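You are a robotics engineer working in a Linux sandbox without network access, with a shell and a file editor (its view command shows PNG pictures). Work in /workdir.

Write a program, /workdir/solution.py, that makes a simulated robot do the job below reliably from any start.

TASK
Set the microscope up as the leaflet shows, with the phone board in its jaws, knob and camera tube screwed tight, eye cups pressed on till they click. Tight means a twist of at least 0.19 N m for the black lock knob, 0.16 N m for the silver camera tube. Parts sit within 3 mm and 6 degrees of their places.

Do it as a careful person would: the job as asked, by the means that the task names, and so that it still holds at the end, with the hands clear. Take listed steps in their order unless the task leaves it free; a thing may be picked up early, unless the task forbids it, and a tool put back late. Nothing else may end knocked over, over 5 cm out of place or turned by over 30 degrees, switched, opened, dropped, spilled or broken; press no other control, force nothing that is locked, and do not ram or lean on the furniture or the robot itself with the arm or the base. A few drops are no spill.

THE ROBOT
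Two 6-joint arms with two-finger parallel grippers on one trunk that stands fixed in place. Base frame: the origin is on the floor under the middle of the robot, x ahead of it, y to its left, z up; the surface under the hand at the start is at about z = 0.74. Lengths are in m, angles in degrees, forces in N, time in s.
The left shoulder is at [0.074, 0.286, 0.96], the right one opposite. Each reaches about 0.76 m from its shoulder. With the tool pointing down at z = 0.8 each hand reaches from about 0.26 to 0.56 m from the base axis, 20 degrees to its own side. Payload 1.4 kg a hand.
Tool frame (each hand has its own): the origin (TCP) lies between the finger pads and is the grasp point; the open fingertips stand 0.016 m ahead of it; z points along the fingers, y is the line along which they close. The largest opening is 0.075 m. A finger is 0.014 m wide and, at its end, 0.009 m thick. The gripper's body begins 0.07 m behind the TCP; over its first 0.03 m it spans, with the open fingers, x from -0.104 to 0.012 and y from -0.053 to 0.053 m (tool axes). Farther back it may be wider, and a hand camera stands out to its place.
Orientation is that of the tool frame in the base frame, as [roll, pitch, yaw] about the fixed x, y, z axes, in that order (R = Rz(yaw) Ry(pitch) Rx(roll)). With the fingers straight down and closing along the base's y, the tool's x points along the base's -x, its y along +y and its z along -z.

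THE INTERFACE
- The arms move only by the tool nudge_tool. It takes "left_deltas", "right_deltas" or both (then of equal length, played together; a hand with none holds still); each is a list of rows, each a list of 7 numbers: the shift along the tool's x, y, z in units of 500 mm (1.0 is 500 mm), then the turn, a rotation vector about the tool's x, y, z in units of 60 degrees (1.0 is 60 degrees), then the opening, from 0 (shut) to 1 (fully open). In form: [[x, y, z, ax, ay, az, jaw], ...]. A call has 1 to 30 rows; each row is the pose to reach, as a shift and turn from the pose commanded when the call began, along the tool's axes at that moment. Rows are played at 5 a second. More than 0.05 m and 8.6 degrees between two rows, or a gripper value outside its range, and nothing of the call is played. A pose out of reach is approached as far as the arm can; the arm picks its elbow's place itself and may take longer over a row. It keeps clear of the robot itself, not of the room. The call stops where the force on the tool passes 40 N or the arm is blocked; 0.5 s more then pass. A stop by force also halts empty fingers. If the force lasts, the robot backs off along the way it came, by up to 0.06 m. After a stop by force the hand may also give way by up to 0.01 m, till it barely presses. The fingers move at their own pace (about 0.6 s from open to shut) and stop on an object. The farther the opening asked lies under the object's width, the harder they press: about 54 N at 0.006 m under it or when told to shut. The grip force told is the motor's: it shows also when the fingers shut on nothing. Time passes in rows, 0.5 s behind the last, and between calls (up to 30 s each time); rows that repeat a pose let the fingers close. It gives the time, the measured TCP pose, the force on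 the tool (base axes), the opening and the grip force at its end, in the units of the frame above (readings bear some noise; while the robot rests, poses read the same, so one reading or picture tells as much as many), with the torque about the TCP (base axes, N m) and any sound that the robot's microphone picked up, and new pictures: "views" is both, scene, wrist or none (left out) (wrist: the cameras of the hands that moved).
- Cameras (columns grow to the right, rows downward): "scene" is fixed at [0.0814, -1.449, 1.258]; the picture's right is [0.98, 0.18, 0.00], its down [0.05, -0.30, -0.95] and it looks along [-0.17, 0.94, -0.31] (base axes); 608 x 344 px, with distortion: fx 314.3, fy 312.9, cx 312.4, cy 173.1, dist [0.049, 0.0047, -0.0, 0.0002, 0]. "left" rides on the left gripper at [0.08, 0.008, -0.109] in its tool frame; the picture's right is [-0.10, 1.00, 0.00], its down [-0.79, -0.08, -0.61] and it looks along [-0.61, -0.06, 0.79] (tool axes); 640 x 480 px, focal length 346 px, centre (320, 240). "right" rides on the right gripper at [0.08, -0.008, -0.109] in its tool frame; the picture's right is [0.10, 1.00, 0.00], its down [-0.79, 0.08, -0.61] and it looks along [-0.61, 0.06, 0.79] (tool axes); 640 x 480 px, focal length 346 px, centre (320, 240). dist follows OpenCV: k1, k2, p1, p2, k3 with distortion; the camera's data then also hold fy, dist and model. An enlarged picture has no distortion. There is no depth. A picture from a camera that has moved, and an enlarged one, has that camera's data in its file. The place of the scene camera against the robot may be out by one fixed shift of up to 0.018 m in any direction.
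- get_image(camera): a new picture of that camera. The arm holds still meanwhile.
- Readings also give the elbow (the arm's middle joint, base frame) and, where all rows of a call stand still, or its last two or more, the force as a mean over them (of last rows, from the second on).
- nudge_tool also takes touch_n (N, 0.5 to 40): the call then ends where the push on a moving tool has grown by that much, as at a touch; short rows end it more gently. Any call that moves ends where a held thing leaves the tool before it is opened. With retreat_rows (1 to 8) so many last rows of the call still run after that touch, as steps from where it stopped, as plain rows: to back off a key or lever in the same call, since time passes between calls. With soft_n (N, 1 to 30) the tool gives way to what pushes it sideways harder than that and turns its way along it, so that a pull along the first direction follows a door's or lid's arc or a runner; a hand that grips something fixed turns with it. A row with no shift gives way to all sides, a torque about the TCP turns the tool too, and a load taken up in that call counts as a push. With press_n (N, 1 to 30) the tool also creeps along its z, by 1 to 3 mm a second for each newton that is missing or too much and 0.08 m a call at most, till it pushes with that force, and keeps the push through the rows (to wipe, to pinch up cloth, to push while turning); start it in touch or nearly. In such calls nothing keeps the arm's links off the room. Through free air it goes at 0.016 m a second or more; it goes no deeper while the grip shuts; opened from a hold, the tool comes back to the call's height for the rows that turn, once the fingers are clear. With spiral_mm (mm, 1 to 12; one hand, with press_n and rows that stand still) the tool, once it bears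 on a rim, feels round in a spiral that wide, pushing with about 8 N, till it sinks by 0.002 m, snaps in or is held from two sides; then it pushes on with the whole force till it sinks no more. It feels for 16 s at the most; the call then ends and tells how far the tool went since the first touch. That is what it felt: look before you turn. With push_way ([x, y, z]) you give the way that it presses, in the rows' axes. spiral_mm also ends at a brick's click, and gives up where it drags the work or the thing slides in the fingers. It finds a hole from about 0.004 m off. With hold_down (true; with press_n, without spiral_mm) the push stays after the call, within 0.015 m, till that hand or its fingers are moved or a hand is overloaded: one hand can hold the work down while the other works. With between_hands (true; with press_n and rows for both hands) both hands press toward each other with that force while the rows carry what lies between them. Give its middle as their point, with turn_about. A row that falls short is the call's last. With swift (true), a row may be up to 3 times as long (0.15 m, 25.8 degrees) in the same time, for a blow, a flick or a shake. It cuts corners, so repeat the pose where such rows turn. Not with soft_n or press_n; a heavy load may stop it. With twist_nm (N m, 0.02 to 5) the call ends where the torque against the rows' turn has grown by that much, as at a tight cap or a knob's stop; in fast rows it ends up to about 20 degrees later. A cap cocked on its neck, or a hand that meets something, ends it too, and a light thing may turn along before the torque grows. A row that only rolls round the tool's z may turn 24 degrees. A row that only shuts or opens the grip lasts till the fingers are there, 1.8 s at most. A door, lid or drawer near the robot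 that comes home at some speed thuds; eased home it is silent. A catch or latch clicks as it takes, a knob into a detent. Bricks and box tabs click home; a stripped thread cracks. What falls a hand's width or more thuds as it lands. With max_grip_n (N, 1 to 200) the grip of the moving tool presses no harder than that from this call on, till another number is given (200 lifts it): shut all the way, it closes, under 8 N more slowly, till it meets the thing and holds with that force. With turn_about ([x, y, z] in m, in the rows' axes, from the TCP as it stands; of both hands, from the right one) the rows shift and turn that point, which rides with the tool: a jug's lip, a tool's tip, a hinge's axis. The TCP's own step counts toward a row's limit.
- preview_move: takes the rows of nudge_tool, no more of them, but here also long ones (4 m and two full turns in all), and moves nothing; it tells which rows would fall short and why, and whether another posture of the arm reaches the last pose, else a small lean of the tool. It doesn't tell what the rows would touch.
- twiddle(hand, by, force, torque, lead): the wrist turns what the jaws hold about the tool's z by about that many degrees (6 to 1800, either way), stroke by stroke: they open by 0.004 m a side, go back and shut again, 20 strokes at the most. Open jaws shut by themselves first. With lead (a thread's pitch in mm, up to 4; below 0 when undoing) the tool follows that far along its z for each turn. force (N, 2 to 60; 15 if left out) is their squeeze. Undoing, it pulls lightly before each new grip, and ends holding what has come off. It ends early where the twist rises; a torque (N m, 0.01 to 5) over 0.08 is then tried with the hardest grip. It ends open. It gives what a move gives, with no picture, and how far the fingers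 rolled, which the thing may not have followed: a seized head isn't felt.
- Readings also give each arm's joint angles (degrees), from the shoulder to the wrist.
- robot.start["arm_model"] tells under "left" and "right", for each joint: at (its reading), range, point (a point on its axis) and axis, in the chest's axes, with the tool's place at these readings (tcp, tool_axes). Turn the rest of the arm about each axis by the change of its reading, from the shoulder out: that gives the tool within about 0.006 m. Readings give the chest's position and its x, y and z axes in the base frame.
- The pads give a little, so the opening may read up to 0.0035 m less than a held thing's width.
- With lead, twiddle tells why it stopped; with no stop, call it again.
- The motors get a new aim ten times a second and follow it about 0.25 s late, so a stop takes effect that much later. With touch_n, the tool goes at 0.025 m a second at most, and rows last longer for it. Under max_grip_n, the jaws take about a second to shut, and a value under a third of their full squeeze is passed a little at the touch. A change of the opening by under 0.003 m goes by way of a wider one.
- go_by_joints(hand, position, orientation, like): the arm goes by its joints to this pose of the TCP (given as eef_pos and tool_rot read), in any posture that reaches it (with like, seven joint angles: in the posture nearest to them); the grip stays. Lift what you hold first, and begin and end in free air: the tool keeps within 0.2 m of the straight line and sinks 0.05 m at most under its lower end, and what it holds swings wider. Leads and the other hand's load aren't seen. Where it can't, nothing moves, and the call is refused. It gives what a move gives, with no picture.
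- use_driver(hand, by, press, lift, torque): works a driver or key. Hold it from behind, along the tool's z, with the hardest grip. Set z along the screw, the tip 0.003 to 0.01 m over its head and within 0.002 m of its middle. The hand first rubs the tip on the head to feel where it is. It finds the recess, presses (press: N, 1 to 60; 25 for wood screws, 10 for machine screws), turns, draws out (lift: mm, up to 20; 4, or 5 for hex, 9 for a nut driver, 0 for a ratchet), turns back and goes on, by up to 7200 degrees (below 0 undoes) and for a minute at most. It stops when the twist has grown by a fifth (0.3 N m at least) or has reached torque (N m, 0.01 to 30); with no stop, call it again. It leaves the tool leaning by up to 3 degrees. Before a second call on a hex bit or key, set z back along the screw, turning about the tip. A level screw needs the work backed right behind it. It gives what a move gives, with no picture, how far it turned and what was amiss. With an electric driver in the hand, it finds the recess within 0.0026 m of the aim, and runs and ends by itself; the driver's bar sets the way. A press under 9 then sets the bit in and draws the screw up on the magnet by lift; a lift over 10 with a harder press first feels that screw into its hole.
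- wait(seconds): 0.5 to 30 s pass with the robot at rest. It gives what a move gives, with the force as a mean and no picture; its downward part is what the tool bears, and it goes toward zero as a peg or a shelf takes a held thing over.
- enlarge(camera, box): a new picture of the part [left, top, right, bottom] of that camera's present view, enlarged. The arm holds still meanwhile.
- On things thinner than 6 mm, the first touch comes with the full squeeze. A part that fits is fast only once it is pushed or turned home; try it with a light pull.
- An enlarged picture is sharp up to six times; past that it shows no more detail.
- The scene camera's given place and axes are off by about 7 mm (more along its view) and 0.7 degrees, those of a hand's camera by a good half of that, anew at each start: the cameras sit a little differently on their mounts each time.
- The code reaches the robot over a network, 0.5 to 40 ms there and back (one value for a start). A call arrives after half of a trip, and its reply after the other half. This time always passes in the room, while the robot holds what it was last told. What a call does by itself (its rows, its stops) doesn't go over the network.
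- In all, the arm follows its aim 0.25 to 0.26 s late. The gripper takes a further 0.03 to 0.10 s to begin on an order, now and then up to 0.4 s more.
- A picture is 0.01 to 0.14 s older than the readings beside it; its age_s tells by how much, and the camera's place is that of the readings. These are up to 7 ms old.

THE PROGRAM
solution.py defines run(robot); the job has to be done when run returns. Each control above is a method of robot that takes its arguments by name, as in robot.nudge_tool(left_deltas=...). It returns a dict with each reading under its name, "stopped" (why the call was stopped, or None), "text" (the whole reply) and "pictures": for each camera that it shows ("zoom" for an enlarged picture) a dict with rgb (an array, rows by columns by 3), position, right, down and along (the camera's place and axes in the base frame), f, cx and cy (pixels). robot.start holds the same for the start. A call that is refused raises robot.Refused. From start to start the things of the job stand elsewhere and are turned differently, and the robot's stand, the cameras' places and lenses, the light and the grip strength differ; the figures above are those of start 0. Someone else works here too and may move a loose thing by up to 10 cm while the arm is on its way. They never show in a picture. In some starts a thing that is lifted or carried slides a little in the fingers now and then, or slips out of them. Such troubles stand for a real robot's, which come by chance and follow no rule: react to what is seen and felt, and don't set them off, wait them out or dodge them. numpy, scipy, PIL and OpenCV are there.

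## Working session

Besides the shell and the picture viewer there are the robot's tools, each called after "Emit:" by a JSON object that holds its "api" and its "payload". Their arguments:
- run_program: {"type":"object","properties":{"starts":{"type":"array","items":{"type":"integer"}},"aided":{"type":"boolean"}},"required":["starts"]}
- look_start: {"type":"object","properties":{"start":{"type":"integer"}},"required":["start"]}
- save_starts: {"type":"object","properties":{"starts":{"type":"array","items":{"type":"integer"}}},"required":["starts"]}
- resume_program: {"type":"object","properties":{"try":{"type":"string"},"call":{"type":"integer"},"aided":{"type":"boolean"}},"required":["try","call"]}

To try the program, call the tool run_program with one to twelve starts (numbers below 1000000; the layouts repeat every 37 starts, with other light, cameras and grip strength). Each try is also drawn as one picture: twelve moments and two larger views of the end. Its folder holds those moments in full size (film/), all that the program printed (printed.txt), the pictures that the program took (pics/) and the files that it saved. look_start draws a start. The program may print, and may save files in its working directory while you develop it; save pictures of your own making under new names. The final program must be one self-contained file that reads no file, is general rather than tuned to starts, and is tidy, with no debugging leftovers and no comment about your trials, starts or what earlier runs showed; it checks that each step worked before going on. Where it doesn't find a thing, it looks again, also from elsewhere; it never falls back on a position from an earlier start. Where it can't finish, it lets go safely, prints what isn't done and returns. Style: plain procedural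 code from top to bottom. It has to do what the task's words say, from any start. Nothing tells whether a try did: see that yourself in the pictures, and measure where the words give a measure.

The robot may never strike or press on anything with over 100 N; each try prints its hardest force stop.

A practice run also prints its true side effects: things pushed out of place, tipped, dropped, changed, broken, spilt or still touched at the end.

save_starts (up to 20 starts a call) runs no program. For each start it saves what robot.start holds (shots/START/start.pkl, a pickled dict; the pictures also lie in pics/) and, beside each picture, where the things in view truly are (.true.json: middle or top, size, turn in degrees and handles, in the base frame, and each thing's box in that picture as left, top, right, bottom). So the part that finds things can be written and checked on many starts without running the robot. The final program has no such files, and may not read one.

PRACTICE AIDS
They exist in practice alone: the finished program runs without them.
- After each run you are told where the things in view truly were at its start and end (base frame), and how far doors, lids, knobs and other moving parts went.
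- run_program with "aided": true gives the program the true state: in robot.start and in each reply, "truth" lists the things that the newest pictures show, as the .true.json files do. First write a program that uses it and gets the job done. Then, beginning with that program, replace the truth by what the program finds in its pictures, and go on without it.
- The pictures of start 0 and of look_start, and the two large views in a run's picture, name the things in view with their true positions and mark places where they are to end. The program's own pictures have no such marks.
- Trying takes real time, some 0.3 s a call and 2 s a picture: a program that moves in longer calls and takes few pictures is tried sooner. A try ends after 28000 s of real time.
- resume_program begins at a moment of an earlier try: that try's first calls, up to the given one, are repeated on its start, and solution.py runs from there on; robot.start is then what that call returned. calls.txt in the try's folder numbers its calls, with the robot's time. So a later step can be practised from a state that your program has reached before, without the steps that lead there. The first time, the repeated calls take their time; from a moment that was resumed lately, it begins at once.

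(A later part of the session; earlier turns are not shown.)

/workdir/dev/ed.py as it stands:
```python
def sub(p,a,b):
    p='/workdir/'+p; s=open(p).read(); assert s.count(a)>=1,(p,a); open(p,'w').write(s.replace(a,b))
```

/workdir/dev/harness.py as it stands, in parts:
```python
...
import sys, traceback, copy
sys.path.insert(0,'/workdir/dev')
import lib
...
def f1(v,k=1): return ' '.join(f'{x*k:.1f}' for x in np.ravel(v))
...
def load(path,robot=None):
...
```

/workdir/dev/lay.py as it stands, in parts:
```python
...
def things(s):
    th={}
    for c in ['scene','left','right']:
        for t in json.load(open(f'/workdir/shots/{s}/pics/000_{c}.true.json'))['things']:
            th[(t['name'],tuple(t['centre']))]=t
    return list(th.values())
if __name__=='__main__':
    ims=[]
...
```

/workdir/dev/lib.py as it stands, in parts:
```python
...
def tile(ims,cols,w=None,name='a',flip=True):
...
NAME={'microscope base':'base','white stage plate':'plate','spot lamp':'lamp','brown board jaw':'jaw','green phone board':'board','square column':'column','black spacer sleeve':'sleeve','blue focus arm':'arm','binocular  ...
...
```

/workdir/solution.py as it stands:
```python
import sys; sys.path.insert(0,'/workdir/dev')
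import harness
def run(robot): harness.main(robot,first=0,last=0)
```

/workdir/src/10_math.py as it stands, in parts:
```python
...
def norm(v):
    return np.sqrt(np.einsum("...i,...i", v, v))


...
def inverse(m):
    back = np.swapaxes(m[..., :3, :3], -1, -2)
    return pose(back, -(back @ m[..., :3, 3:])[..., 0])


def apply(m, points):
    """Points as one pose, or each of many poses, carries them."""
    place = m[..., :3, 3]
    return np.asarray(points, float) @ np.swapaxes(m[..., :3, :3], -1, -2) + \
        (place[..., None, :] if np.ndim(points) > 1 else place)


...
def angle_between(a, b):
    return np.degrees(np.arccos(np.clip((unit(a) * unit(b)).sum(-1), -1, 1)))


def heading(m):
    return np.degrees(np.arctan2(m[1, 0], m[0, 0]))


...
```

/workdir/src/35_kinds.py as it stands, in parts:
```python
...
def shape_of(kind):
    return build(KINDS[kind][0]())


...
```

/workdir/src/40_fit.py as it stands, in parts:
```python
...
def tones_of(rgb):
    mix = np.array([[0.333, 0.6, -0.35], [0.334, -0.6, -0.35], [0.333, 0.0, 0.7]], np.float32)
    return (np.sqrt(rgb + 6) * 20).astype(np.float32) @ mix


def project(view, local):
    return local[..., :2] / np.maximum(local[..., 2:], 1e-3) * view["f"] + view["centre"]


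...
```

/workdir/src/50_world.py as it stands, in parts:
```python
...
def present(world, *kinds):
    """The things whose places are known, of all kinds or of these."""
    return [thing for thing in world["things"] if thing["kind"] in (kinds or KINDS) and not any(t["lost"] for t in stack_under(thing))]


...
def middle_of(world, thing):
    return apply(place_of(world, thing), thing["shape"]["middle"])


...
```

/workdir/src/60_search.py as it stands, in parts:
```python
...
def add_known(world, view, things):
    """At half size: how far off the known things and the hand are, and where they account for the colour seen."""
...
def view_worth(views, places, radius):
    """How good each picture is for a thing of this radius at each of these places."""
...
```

```bash
cd /workdir
cat > dev/ev.py <<'E'
"""ev.py RUN.. : survey result against truth"""
import sys; sys.path.insert(0,'/workdir/dev')
from harness import *
import lay,glob
def truths(run):
    s=int(run.split('start')[1])%37
    T=list(lay.things(s)) if s<20 else []
    for t in pickle.load(open(f'/workdir/runs/{run}/truth.pkl','rb')).values():
        if not any(u['name']==t['name'] and norm(np.array(u['centre'])-t['centre'])<.02 for u in T): T.append(t)
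    return T
NAME2=dict(NAME,**{'label feeder':'box','microscope carton':'carton','board stand':'stand'})
def report(w,T):
    out=[]
    for t in w['things']:
        if t['lost']: out.append('LOST '+t['kind']); continue
        U=[u for u in T if NAME2.get(u['name'])==t['kind']]
        if not U: continue
        u=min(U,key=lambda u:norm(middle_of(w,t)-u['centre'])); d=middle_of(w,t)-u['centre']
        n=KINDS[t['kind']][1] if t['kind'] not in('carton','tray') else 2
        dy=(heading(t['at'])-u['yaw']+180/n)%(360/n)-180/n
        tilt=angle_between(t['at'][:3,2],UP)
        if norm(d)>(.016 if not u['tilt'] else .03) or abs(tilt-u['tilt'])>6 or (abs(dy)>6 and n<=2 and not u['tilt']): out.append(f"{t['kind']} d {f1(d,1e3)} dyaw {dy:.0f} tilt {tilt:.0f}/{u['tilt']} at {f1(middle_of(w,t)[:2],1e3)}")
    return '; '.join(out)
if __name__=='__main__':
    for run in sys.argv[1:]:
        run=run.rstrip('/').split('/')[-1]
        try: n,w=load(f'/workdir/runs/{run}/s0.pkl')
        except FileNotFoundError: print(run,'no state'); continue
        print(run,report(w,truths(run)))
E
python dev/ev.py runs/034_*; python - <<'E'
import pickle,glob,sys
sys.path.insert(0,'/workdir/dev')
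from lib import NAME
seen={}
for f in sorted(glob.glob('/workdir/runs/034_*/truth.pkl')):
    T=pickle.load(open(f,'rb')); tr=T.get(('packing insert',0))
    for k,t in T.items():
        if k[0] not in NAME and tr: seen.setdefault(k[0],[]).append((round(t['centre'][0]-tr['centre'][0],3),round(t['centre'][1]-tr['centre'][1],3),t['yaw'])); seen.setdefault(k[0]+' size',[t['size'],t['foot_top_z']])
for k,v in seen.items(): print(k,v if 'stand' not in k else v[:2])
E
grep -h "FAR\|STOPP\|REFUS" runs/034_*/log.txt | cut -c1-100
```

```text
034_start0 jaw d 30.8 566.4 0.6 dyaw 135 tilt 0/0 at 278.8 380.4; jaw d 2.6 -2.7 0.5 dyaw -180 tilt 0/0 at 250.6 -188.7
034_start1 jaw d 13.4 -13.5 0.3 dyaw 178 tilt 0/0 at 509.4 266.5; board d -9.8 -12.8 -0.4 dyaw -2 tilt 0/0 at 328.2 -494.8; column d 14.5 -9.5 0.2 dyaw -1 tilt 0/0 at 390.5 339.5; sleeve d -9.1 -18.2 0.4 dyaw -2 tilt 0/0 at 468.9 -521.2; arm d -7.7 -22.4 -0.3 dyaw -2 tilt 0/0 at 617.3 -540.4; knob d -6.2 -21.9 0.1 dyaw -6 tilt 0/0 at 612.8 -417.9; body d -6.1 -16.6 0.5 dyaw -2 tilt 0/0 at 487.9 -380.6; tube d 15.8 -19.4 -0.1 dyaw 4 tilt 1/0 at 724.8 230.6; camera d 12.0 -16.4 0.2 dyaw 7 tilt 0/0 at 611.0 163.6; eyepiece d 3.1 -19.9 0.0 dyaw -2 tilt 1/0 at 642.1 -133.9; cup d 19.5 -16.4 0.7 dyaw 1 tilt 0/0 at 689.5 356.6; jaw d 2.9 -10.7 -0.6 dyaw 179 tilt 16/0 at 413.9 -45.7; LOST lamp; eyepiece d 12.1 -10.8 -0.0 dyaw 5 tilt 0/0 at 403.1 233.2; cup d -3.0 -501.9 0.5 dyaw 3 tilt 0/0 at 667.0 -128.9
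034_start10 jaw d -7.0 1.5 -0.4 dyaw 179 tilt 48/41 at 458.0 359.5; lamp d -329.8 351.0 -0.3 dyaw 62 tilt 91/90 at 204.2 303.0
034_start3 jaw d 0.0 2.6 0.6 dyaw -178 tilt 0/0 at 420.0 75.6
034_start4 jaw d -2.3 6.7 0.2 dyaw -178 tilt 0/0 at 513.7 138.7; jaw d -313.1 26.7 -0.0 dyaw -20 tilt 179/0 at 202.9 158.7
034_start5 jaw d -4.8 -0.6 0.1 dyaw -179 tilt 0/0 at 336.2 374.4
034_start6 LOST plate; jaw d -0.9 -1.6 0.6 dyaw 179 tilt 0/0 at 250.1 295.4; column d 537.7 -366.7 0.9 dyaw -75 tilt 0/0 at 751.7 -13.7; jaw d 4.3 4.4 -2.9 dyaw -6 tilt 84/0 at 210.3 424.4
034_start7 plate d 12.0 13.9 -0.1 dyaw 2 tilt 0/0 at 409.0 -314.1; jaw d -11.7 20.9 0.3 dyaw -178 tilt 0/0 at 526.3 360.9; board d 17.9 13.4 -0.3 dyaw 2 tilt 0/0 at 429.9 -471.6; column d -1.3 23.3 -0.6 dyaw 1 tilt 0/0 at 621.7 78.3; sleeve d 6.8 23.1 0.2 dyaw 2 tilt 0/0 at 659.8 -149.9; arm d 18.1 18.3 -0.1 dyaw 2 tilt 0/0 at 573.1 -493.7; knob d 21.3 13.0 0.3 dyaw -4 tilt 0/0 at 444.3 -569.0; body d 13.2 18.8 0.2 dyaw 2 tilt 0/0 at 542.2 -331.2; tube d -3.7 23.8 0.1 dyaw 0 tilt 0/0 at 651.3 148.8; camera d -6.5 23.1 0.5 dyaw 2 tilt 0/0 at 623.5 239.1; eyepiece d -11.6 18.5 0.1 dyaw 2 tilt 0/0 at 459.4 357.5; cup d -13.9 15.6 0.3 dyaw -1 tilt 0/0 at 374.1 410.6; cup d 4.0 23.7 0.3 dyaw -1 tilt 1/0 at 660.0 -62.3
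034_start8 jaw d -7.7 5.3 0.3 dyaw -179 tilt 0/0 at 294.3 407.3; lamp d -53.6 175.4 0.1 dyaw 168 tilt 91/90 at 215.4 308.4; column d 179.6 -119.4 -0.7 dyaw 3 tilt 0/0 at 688.6 -85.4; jaw d -6.4 7.5 0.8 dyaw -178 tilt 26/0 at 363.6 476.5
034_start9 plate d -17.3 -8.6 -0.1 dyaw -2 tilt 0/0 at 309.7 -383.6; jaw d -1.2 -18.0 0.3 dyaw 178 tilt 0/0 at 605.8 22.0; board d -23.4 -8.9 -0.3 dyaw -2 tilt 0/0 at 292.6 -523.9; sleeve d -18.5 -20.1 0.3 dyaw -2 tilt 0/0 at 620.5 -451.1; arm d -22.3 -15.4 -0.2 dyaw -2 tilt 0/0 at 468.7 -540.4; knob d -12.3 -16.6 -0.3 dyaw 1 tilt 0/0 at 548.7 -248.6; body d -15.7 -14.8 0.4 dyaw -2 tilt 0/0 at 475.3 -360.8; camera d 5.6 -18.7 0.4 dyaw -4 tilt 0/0 at 668.6 194.3; cup d 2.9 -15.9 0.3 dyaw 2 tilt 0/0 at 581.9 146.1; jaw d -7.5 -18.8 0.6 dyaw 177 tilt 0/0 at 603.5 -143.8
label feeder [(0.096, 0.415, -90.0)]
label feeder size [[0.12, 0.118, 0.075], [0.74, 0.815]]
microscope leaflet [(0.379, -0.367, -86.0), (0.318, -0.309, -86.0)]
microscope leaflet size [[0.42, 0.193, 0.265], [0.74, 1.005]]
board stand [(-0.137, -0.591, -89.0), (-0.116, -0.629, -106.0)]
board stand size [[0.072, 0.044, 0.012], [0.74, 0.752]]
[4 7s] FAR -25.4 57.0 -64.2 55.7 4.5 -5.1 None
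[5 8s] STOPPED stopped (right hand): the arm was blocked (arm near the robot's body); the commanded 
[6 9s] FAR -25.6 57.3 -64.2 55.8 5.1 -5.0 None
```

```bash
cd /workdir && python - <<'E'
import sys; sys.path.insert(0,'/workdir/dev')
from ed import sub
sub('dev/ev.py','''def report(w,T):
    out=[]
''','''def aligned(w,T):
    P=[(middle_of(w,t)[:2],np.array(u['centre'][:2])) for t in present(w) for u in T if NAME2.get(u['name'])==t['kind'] and t['kind'] not in BYSTANDERS and norm(middle_of(w,t)-u['centre'])<.04]
    a,b=(np.array(v)@[1,1j] for v in zip(*P)); r=((a-a.mean())*np.conj(b-b.mean())).sum(); r/=abs(r)
    out=[]
    for u in T:
        z=(complex(*u['centre'][:2])-b.mean())*r+a.mean()
        out.append(dict(u,kind=NAME2.get(u['name']),centre=np.array([z.real,z.imag,u['centre'][2]]),yaw=u['yaw']+np.degrees(np.angle(r))+180*(u['name']=='brown board jaw')))
    return out
def load_search(run):
    views,w=pickle.load(open(sorted(glob.glob(f'/workdir/runs/{run}/search*.pkl'),key=os.path.getmtime)[0],'rb'))
    for t in w['things']: t['shape']=shape_of(t['kind'])
    for v in views: v['tones']=cv2.GaussianBlur(tones_of(v['rgb'].astype(np.float32)),(0,0),.7)
    return views,w
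def report(w,T):
    out=[]; T=aligned(w,T)
''')
sub('dev/ev.py','(.016 if not','(.008 if not')
sub('dev/ev.py',"out.append(f\"{t['kind']} d","out.append(f\"{t['kind']}{'?' if len(U)<1+(t['kind'] in PAIRS) and norm(d)>.04 else ''} d")
E
cat > tmp/t10.py <<'E'
import sys; sys.path.insert(0,'/workdir/dev')
from ev import *
for run in sys.argv[1:]:
    views,w=load_search(run); T=aligned(load(f'/workdir/runs/{run}/s0.pkl')[1],truths(run))
    log=[]; j=G['judge']
    def jj(w,views,kind,at,*a):
        r=j(w,views,kind,at,*a); m=apply(r[1],shape_of(kind)['middle'])
        log.append((kind,r[0],m,angle_between(r[1][:3,2],UP))); return r
    G['judge']=jj; t0=time.time()
    G['search'](w,views,PARTS,BENCH); G['judge']=j
    print(run,f'{time.time()-t0:.0f}s',report(w,truths(run)))
    s=''
    for kind in PARTS:
        U=[u for u in T if u['kind']==kind]; L=[l for l in log if l[0]==kind]
        if not L: continue
        tr=[max([l[1] for l in L if norm(l[2]-u['centre'])<.015]+[0]) for u in U]
        fa=max([l for l in L if all(norm(l[2]-u['centre'])>.015 for u in U)]+[(0,0,np.zeros(3))],key=lambda l:l[1])
        s+=f" {kind} {'/'.join(f'{x:.2f}'[1:] for x in tr)}|{f'{fa[1]:.2f}'[1:]}"+(f"@{fa[2][0]:.2f},{fa[2][1]:.2f}" if fa[1]>.3 else '')
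    print('   ',s)
E
(python tmp/t10.py 034_start{0,1,3,4,5} > tmp/o1.txt &  python tmp/t10.py 034_start{6,7,8,9,10} > tmp/o2.txt; wait); cat tmp/o1.txt tmp/o2.txt
```

```text
034_start0 37s box d 11.2 8.6 -1.5 dyaw 3 tilt 0/0 at 424.5 593.2; jaw? d 27.4 567.8 0.5 dyaw -46 tilt 0/0 at 278.5 380.2
     plate .71|.49@0.64,-0.31 jaw .69|.72@0.28,0.38 board .67|.00 lamp .66/.65|.41@0.33,0.34 column .51|.39@0.70,-0.04 sleeve .70|.00 knob .81|.25 tube |.61@0.40,0.42 camera .71|.00 eyepiece .62/.57|.18 cup .62/.64|.26
034_start1 37s jaw d -2.4 2.1 0.6 dyaw -1 tilt 19/0 at 414.2 -45.7; LOST lamp; cup? d -20.1 -481.5 0.5 dyaw 5 tilt 0/0 at 667.0 -128.9
     plate .82|.47@0.73,-0.28 jaw .60/.65|.00 board .59|.00 lamp .54/.27|.28 column .54|.27 sleeve .63|.00 knob .72|.27 tube .54|.31@0.66,-0.13 camera .56|.00 eyepiece .45/.48|.24 cup .63|.32@0.61,-0.42
034_start3 30s 
     plate .83|.38@0.35,0.08 jaw .60/.77|.00 board .62|.00 lamp .55/.58|.45@0.37,0.49 column .67|.00 sleeve .66|.00 knob .80|.18 tube .66|.31@0.49,0.41 camera .61|.00 eyepiece .51/.56|.29 cup .63/.61|.25
034_start4 36s jaw? d -311.1 19.3 0.5 dyaw 158 tilt 179/0 at 202.2 158.1
     plate .78|.29 jaw .73|.39@0.20,0.16 board .48|.00 lamp .62/.53|.38@0.61,-0.02 column .61|.00 sleeve .70|.00 knob .77|.21 tube .60|.35@0.51,0.34 camera .67|.00 eyepiece .49/.56|.21 cup .63/.64|.25
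034_start5 31s 
     plate .80|.22 jaw .80/.64|.00 board .58|.24 lamp .62/.61|.38@0.60,0.20 column .63|.00 sleeve .63|.00 knob .78|.41@0.42,0.20 tube .63|.39@0.54,0.31 camera .72|.00 eyepiece .57/.66|.36@0.41,0.19 cup .66/.68|.34@0.42,0.20
034_start6 58s LOST plate; column d 518.6 -370.4 0.0 dyaw -78 tilt 0/0 at 736.6 -18.9; jaw d 1.2 5.3 -3.0 dyaw 171 tilt 85/0 at 212.2 423.9
     plate .00|.27 jaw .34/.51|.27 board .59|.45@0.29,-0.39 lamp .59/.54|.31@0.41,-0.01 column .00|.41@0.74,-0.02 sleeve .69|.00 knob .77|.26 tube .54|.32@0.31,0.39 camera .58|.00 eyepiece .49/.46|.24 cup .53/.54|.23
034_start7 30s 
     plate .85|.47@0.75,-0.09 jaw .59/.68|.00 board .64|.00 lamp .67/.56|.32@0.41,0.27 column .62|.00 sleeve .75|.00 knob .81|.29 tube .63|.39@0.37,0.41 camera .68|.00 eyepiece .64/.65|.23 cup .69/.65|.36@0.45,-0.57
034_start8 27s lamp? d -50.0 172.1 0.0 dyaw -92 tilt 91/90 at 214.0 309.1; column d 175.9 -123.5 0.0 dyaw 3 tilt 0/0 at 680.7 -83.5; jaw d 1.8 1.8 0.6 dyaw 0 tilt 24/0 at 364.0 475.6
     plate .80|.00 jaw .55/.49|.00 board .57|.00 lamp .48|.56@0.21,0.31 column .00|.46@0.68,-0.08 sleeve .43|.00 knob .78|.00 tube .57|.39@0.75,0.08 camera .61|.00 eyepiece .53/.54|.22 cup .58/.38|.28
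034_start9 29s 
     plate .78|.27 jaw .70/.65|.00 board .62|.00 lamp .59/.55|.41@0.57,0.32 column .71|.58@0.72,-0.64 sleeve .70|.00 knob .75|.24 tube |.62@0.43,0.40 camera .66|.00 eyepiece .63/.65|.00 cup .70/.64|.23
034_start10 31s lamp? d -321.4 349.5 0.0 dyaw 113 tilt 92/90 at 203.4 301.7
     plate .84|.31@0.74,0.42 jaw .59/.70|.00 board .62|.00 lamp .65|.59@0.20,0.30 column .55|.28 sleeve .67|.00 knob .82|.21 tube .59|.39@0.30,0.40 camera .71|.00 eyepiece .61/.56|.23 cup .57/.66|.35@0.37,0.04
```

```bash
cd /workdir && cat > dev/crop.py <<'E'
"""crop.py run:kind[:index] .. : the 4 best views of a true thing"""
import sys; sys.path.insert(0,'/workdir/dev')
from ev import *
ims=[]
for a in sys.argv[1:]:
    run,kind,*k=a.split(':'); views,w=load_search(run); T=aligned(load(f'/workdir/runs/{run}/s0.pkl')[1],truths(run))
    c=[u for u in T if u['kind']==kind][int(k[0]) if k else 0]['centre'] if ',' not in kind else np.array([*map(float,kind.split(',')),.75])
    r=shape_of(kind)['radius'] if ',' not in kind else .04
    for v in views: add_known(w,v,present(w))
    worth=view_worth(views,c[None],r)[:,0]
    for i in np.argsort(-worth)[:5]:
        v=views[i]; l=apply(inverse(v['camera']),c); p=project(v,l); s=int(max(v['f']*r/max(l[2],.05)*1.3,30))
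        im=cv2.getRectSubPix(v['rgb'],(s*8//3,2*s),tuple(map(float,p)))
        ims.append((f'{i} w{worth[i]:.1f} s{s}',np.ascontiguousarray(im[:,:,::-1])))
tile(ims,5,240)
E
python dev/crop.py 034_start6:plate 034_start6:column 034_start8:column 034_start1:lamp:1 034_start6:jaw:0
```

```text
(no output)
```

View /workdir/tmp/a.png

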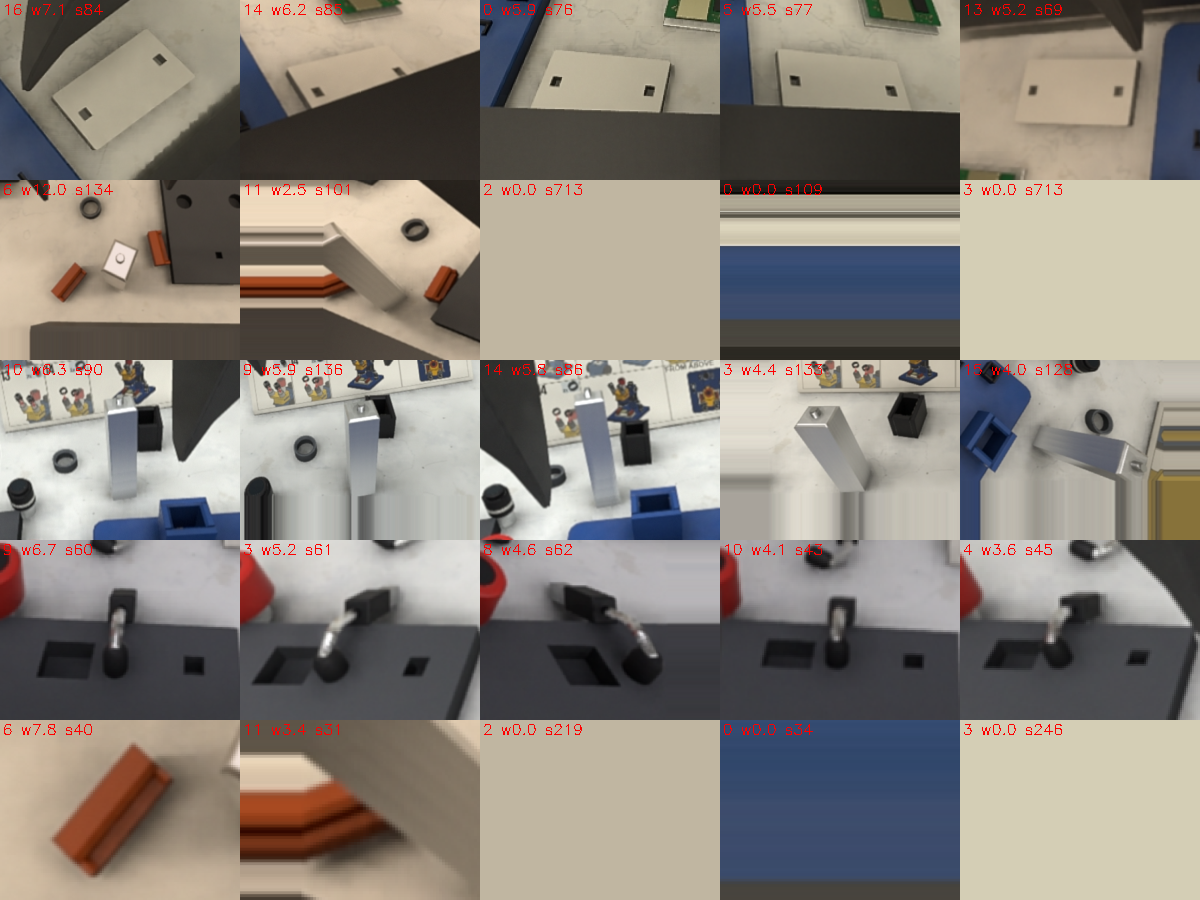

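```bash
cd /workdir && wc -l src/*.py dev/*.py
```

```text
   164 src/10_math.py
   113 src/20_mesh.py
   118 src/30_parts.py
    89 src/35_kinds.py
   218 src/40_fit.py
   233 src/50_world.py
   292 src/60_search.py
   314 src/70_plan.py
   214 src/80_move.py
   447 src/85_work.py
    51 src/90_run.py
    27 dev/c1.py
    30 dev/c2.py
    15 dev/c3.py
    13 dev/c4.py
    15 dev/crop.py
     2 dev/ed.py
    42 dev/ev.py
   102 dev/harness.py
    66 dev/k.py
    30 dev/kin0.py
    27 dev/lay.py
    15 dev/lg.py
    68 dev/lib.py
    32 dev/m1.py
    78 dev/m2.py
    71 dev/m3.py
    46 dev/meas.py
    16 dev/mock.py
    23 dev/sheet.py
    28 dev/show.py
    56 dev/survey0.py
    86 dev/x1.py
    17 dev/x2.py
    22 dev/x3.py
    22 dev/x4.py
  3202 total
```

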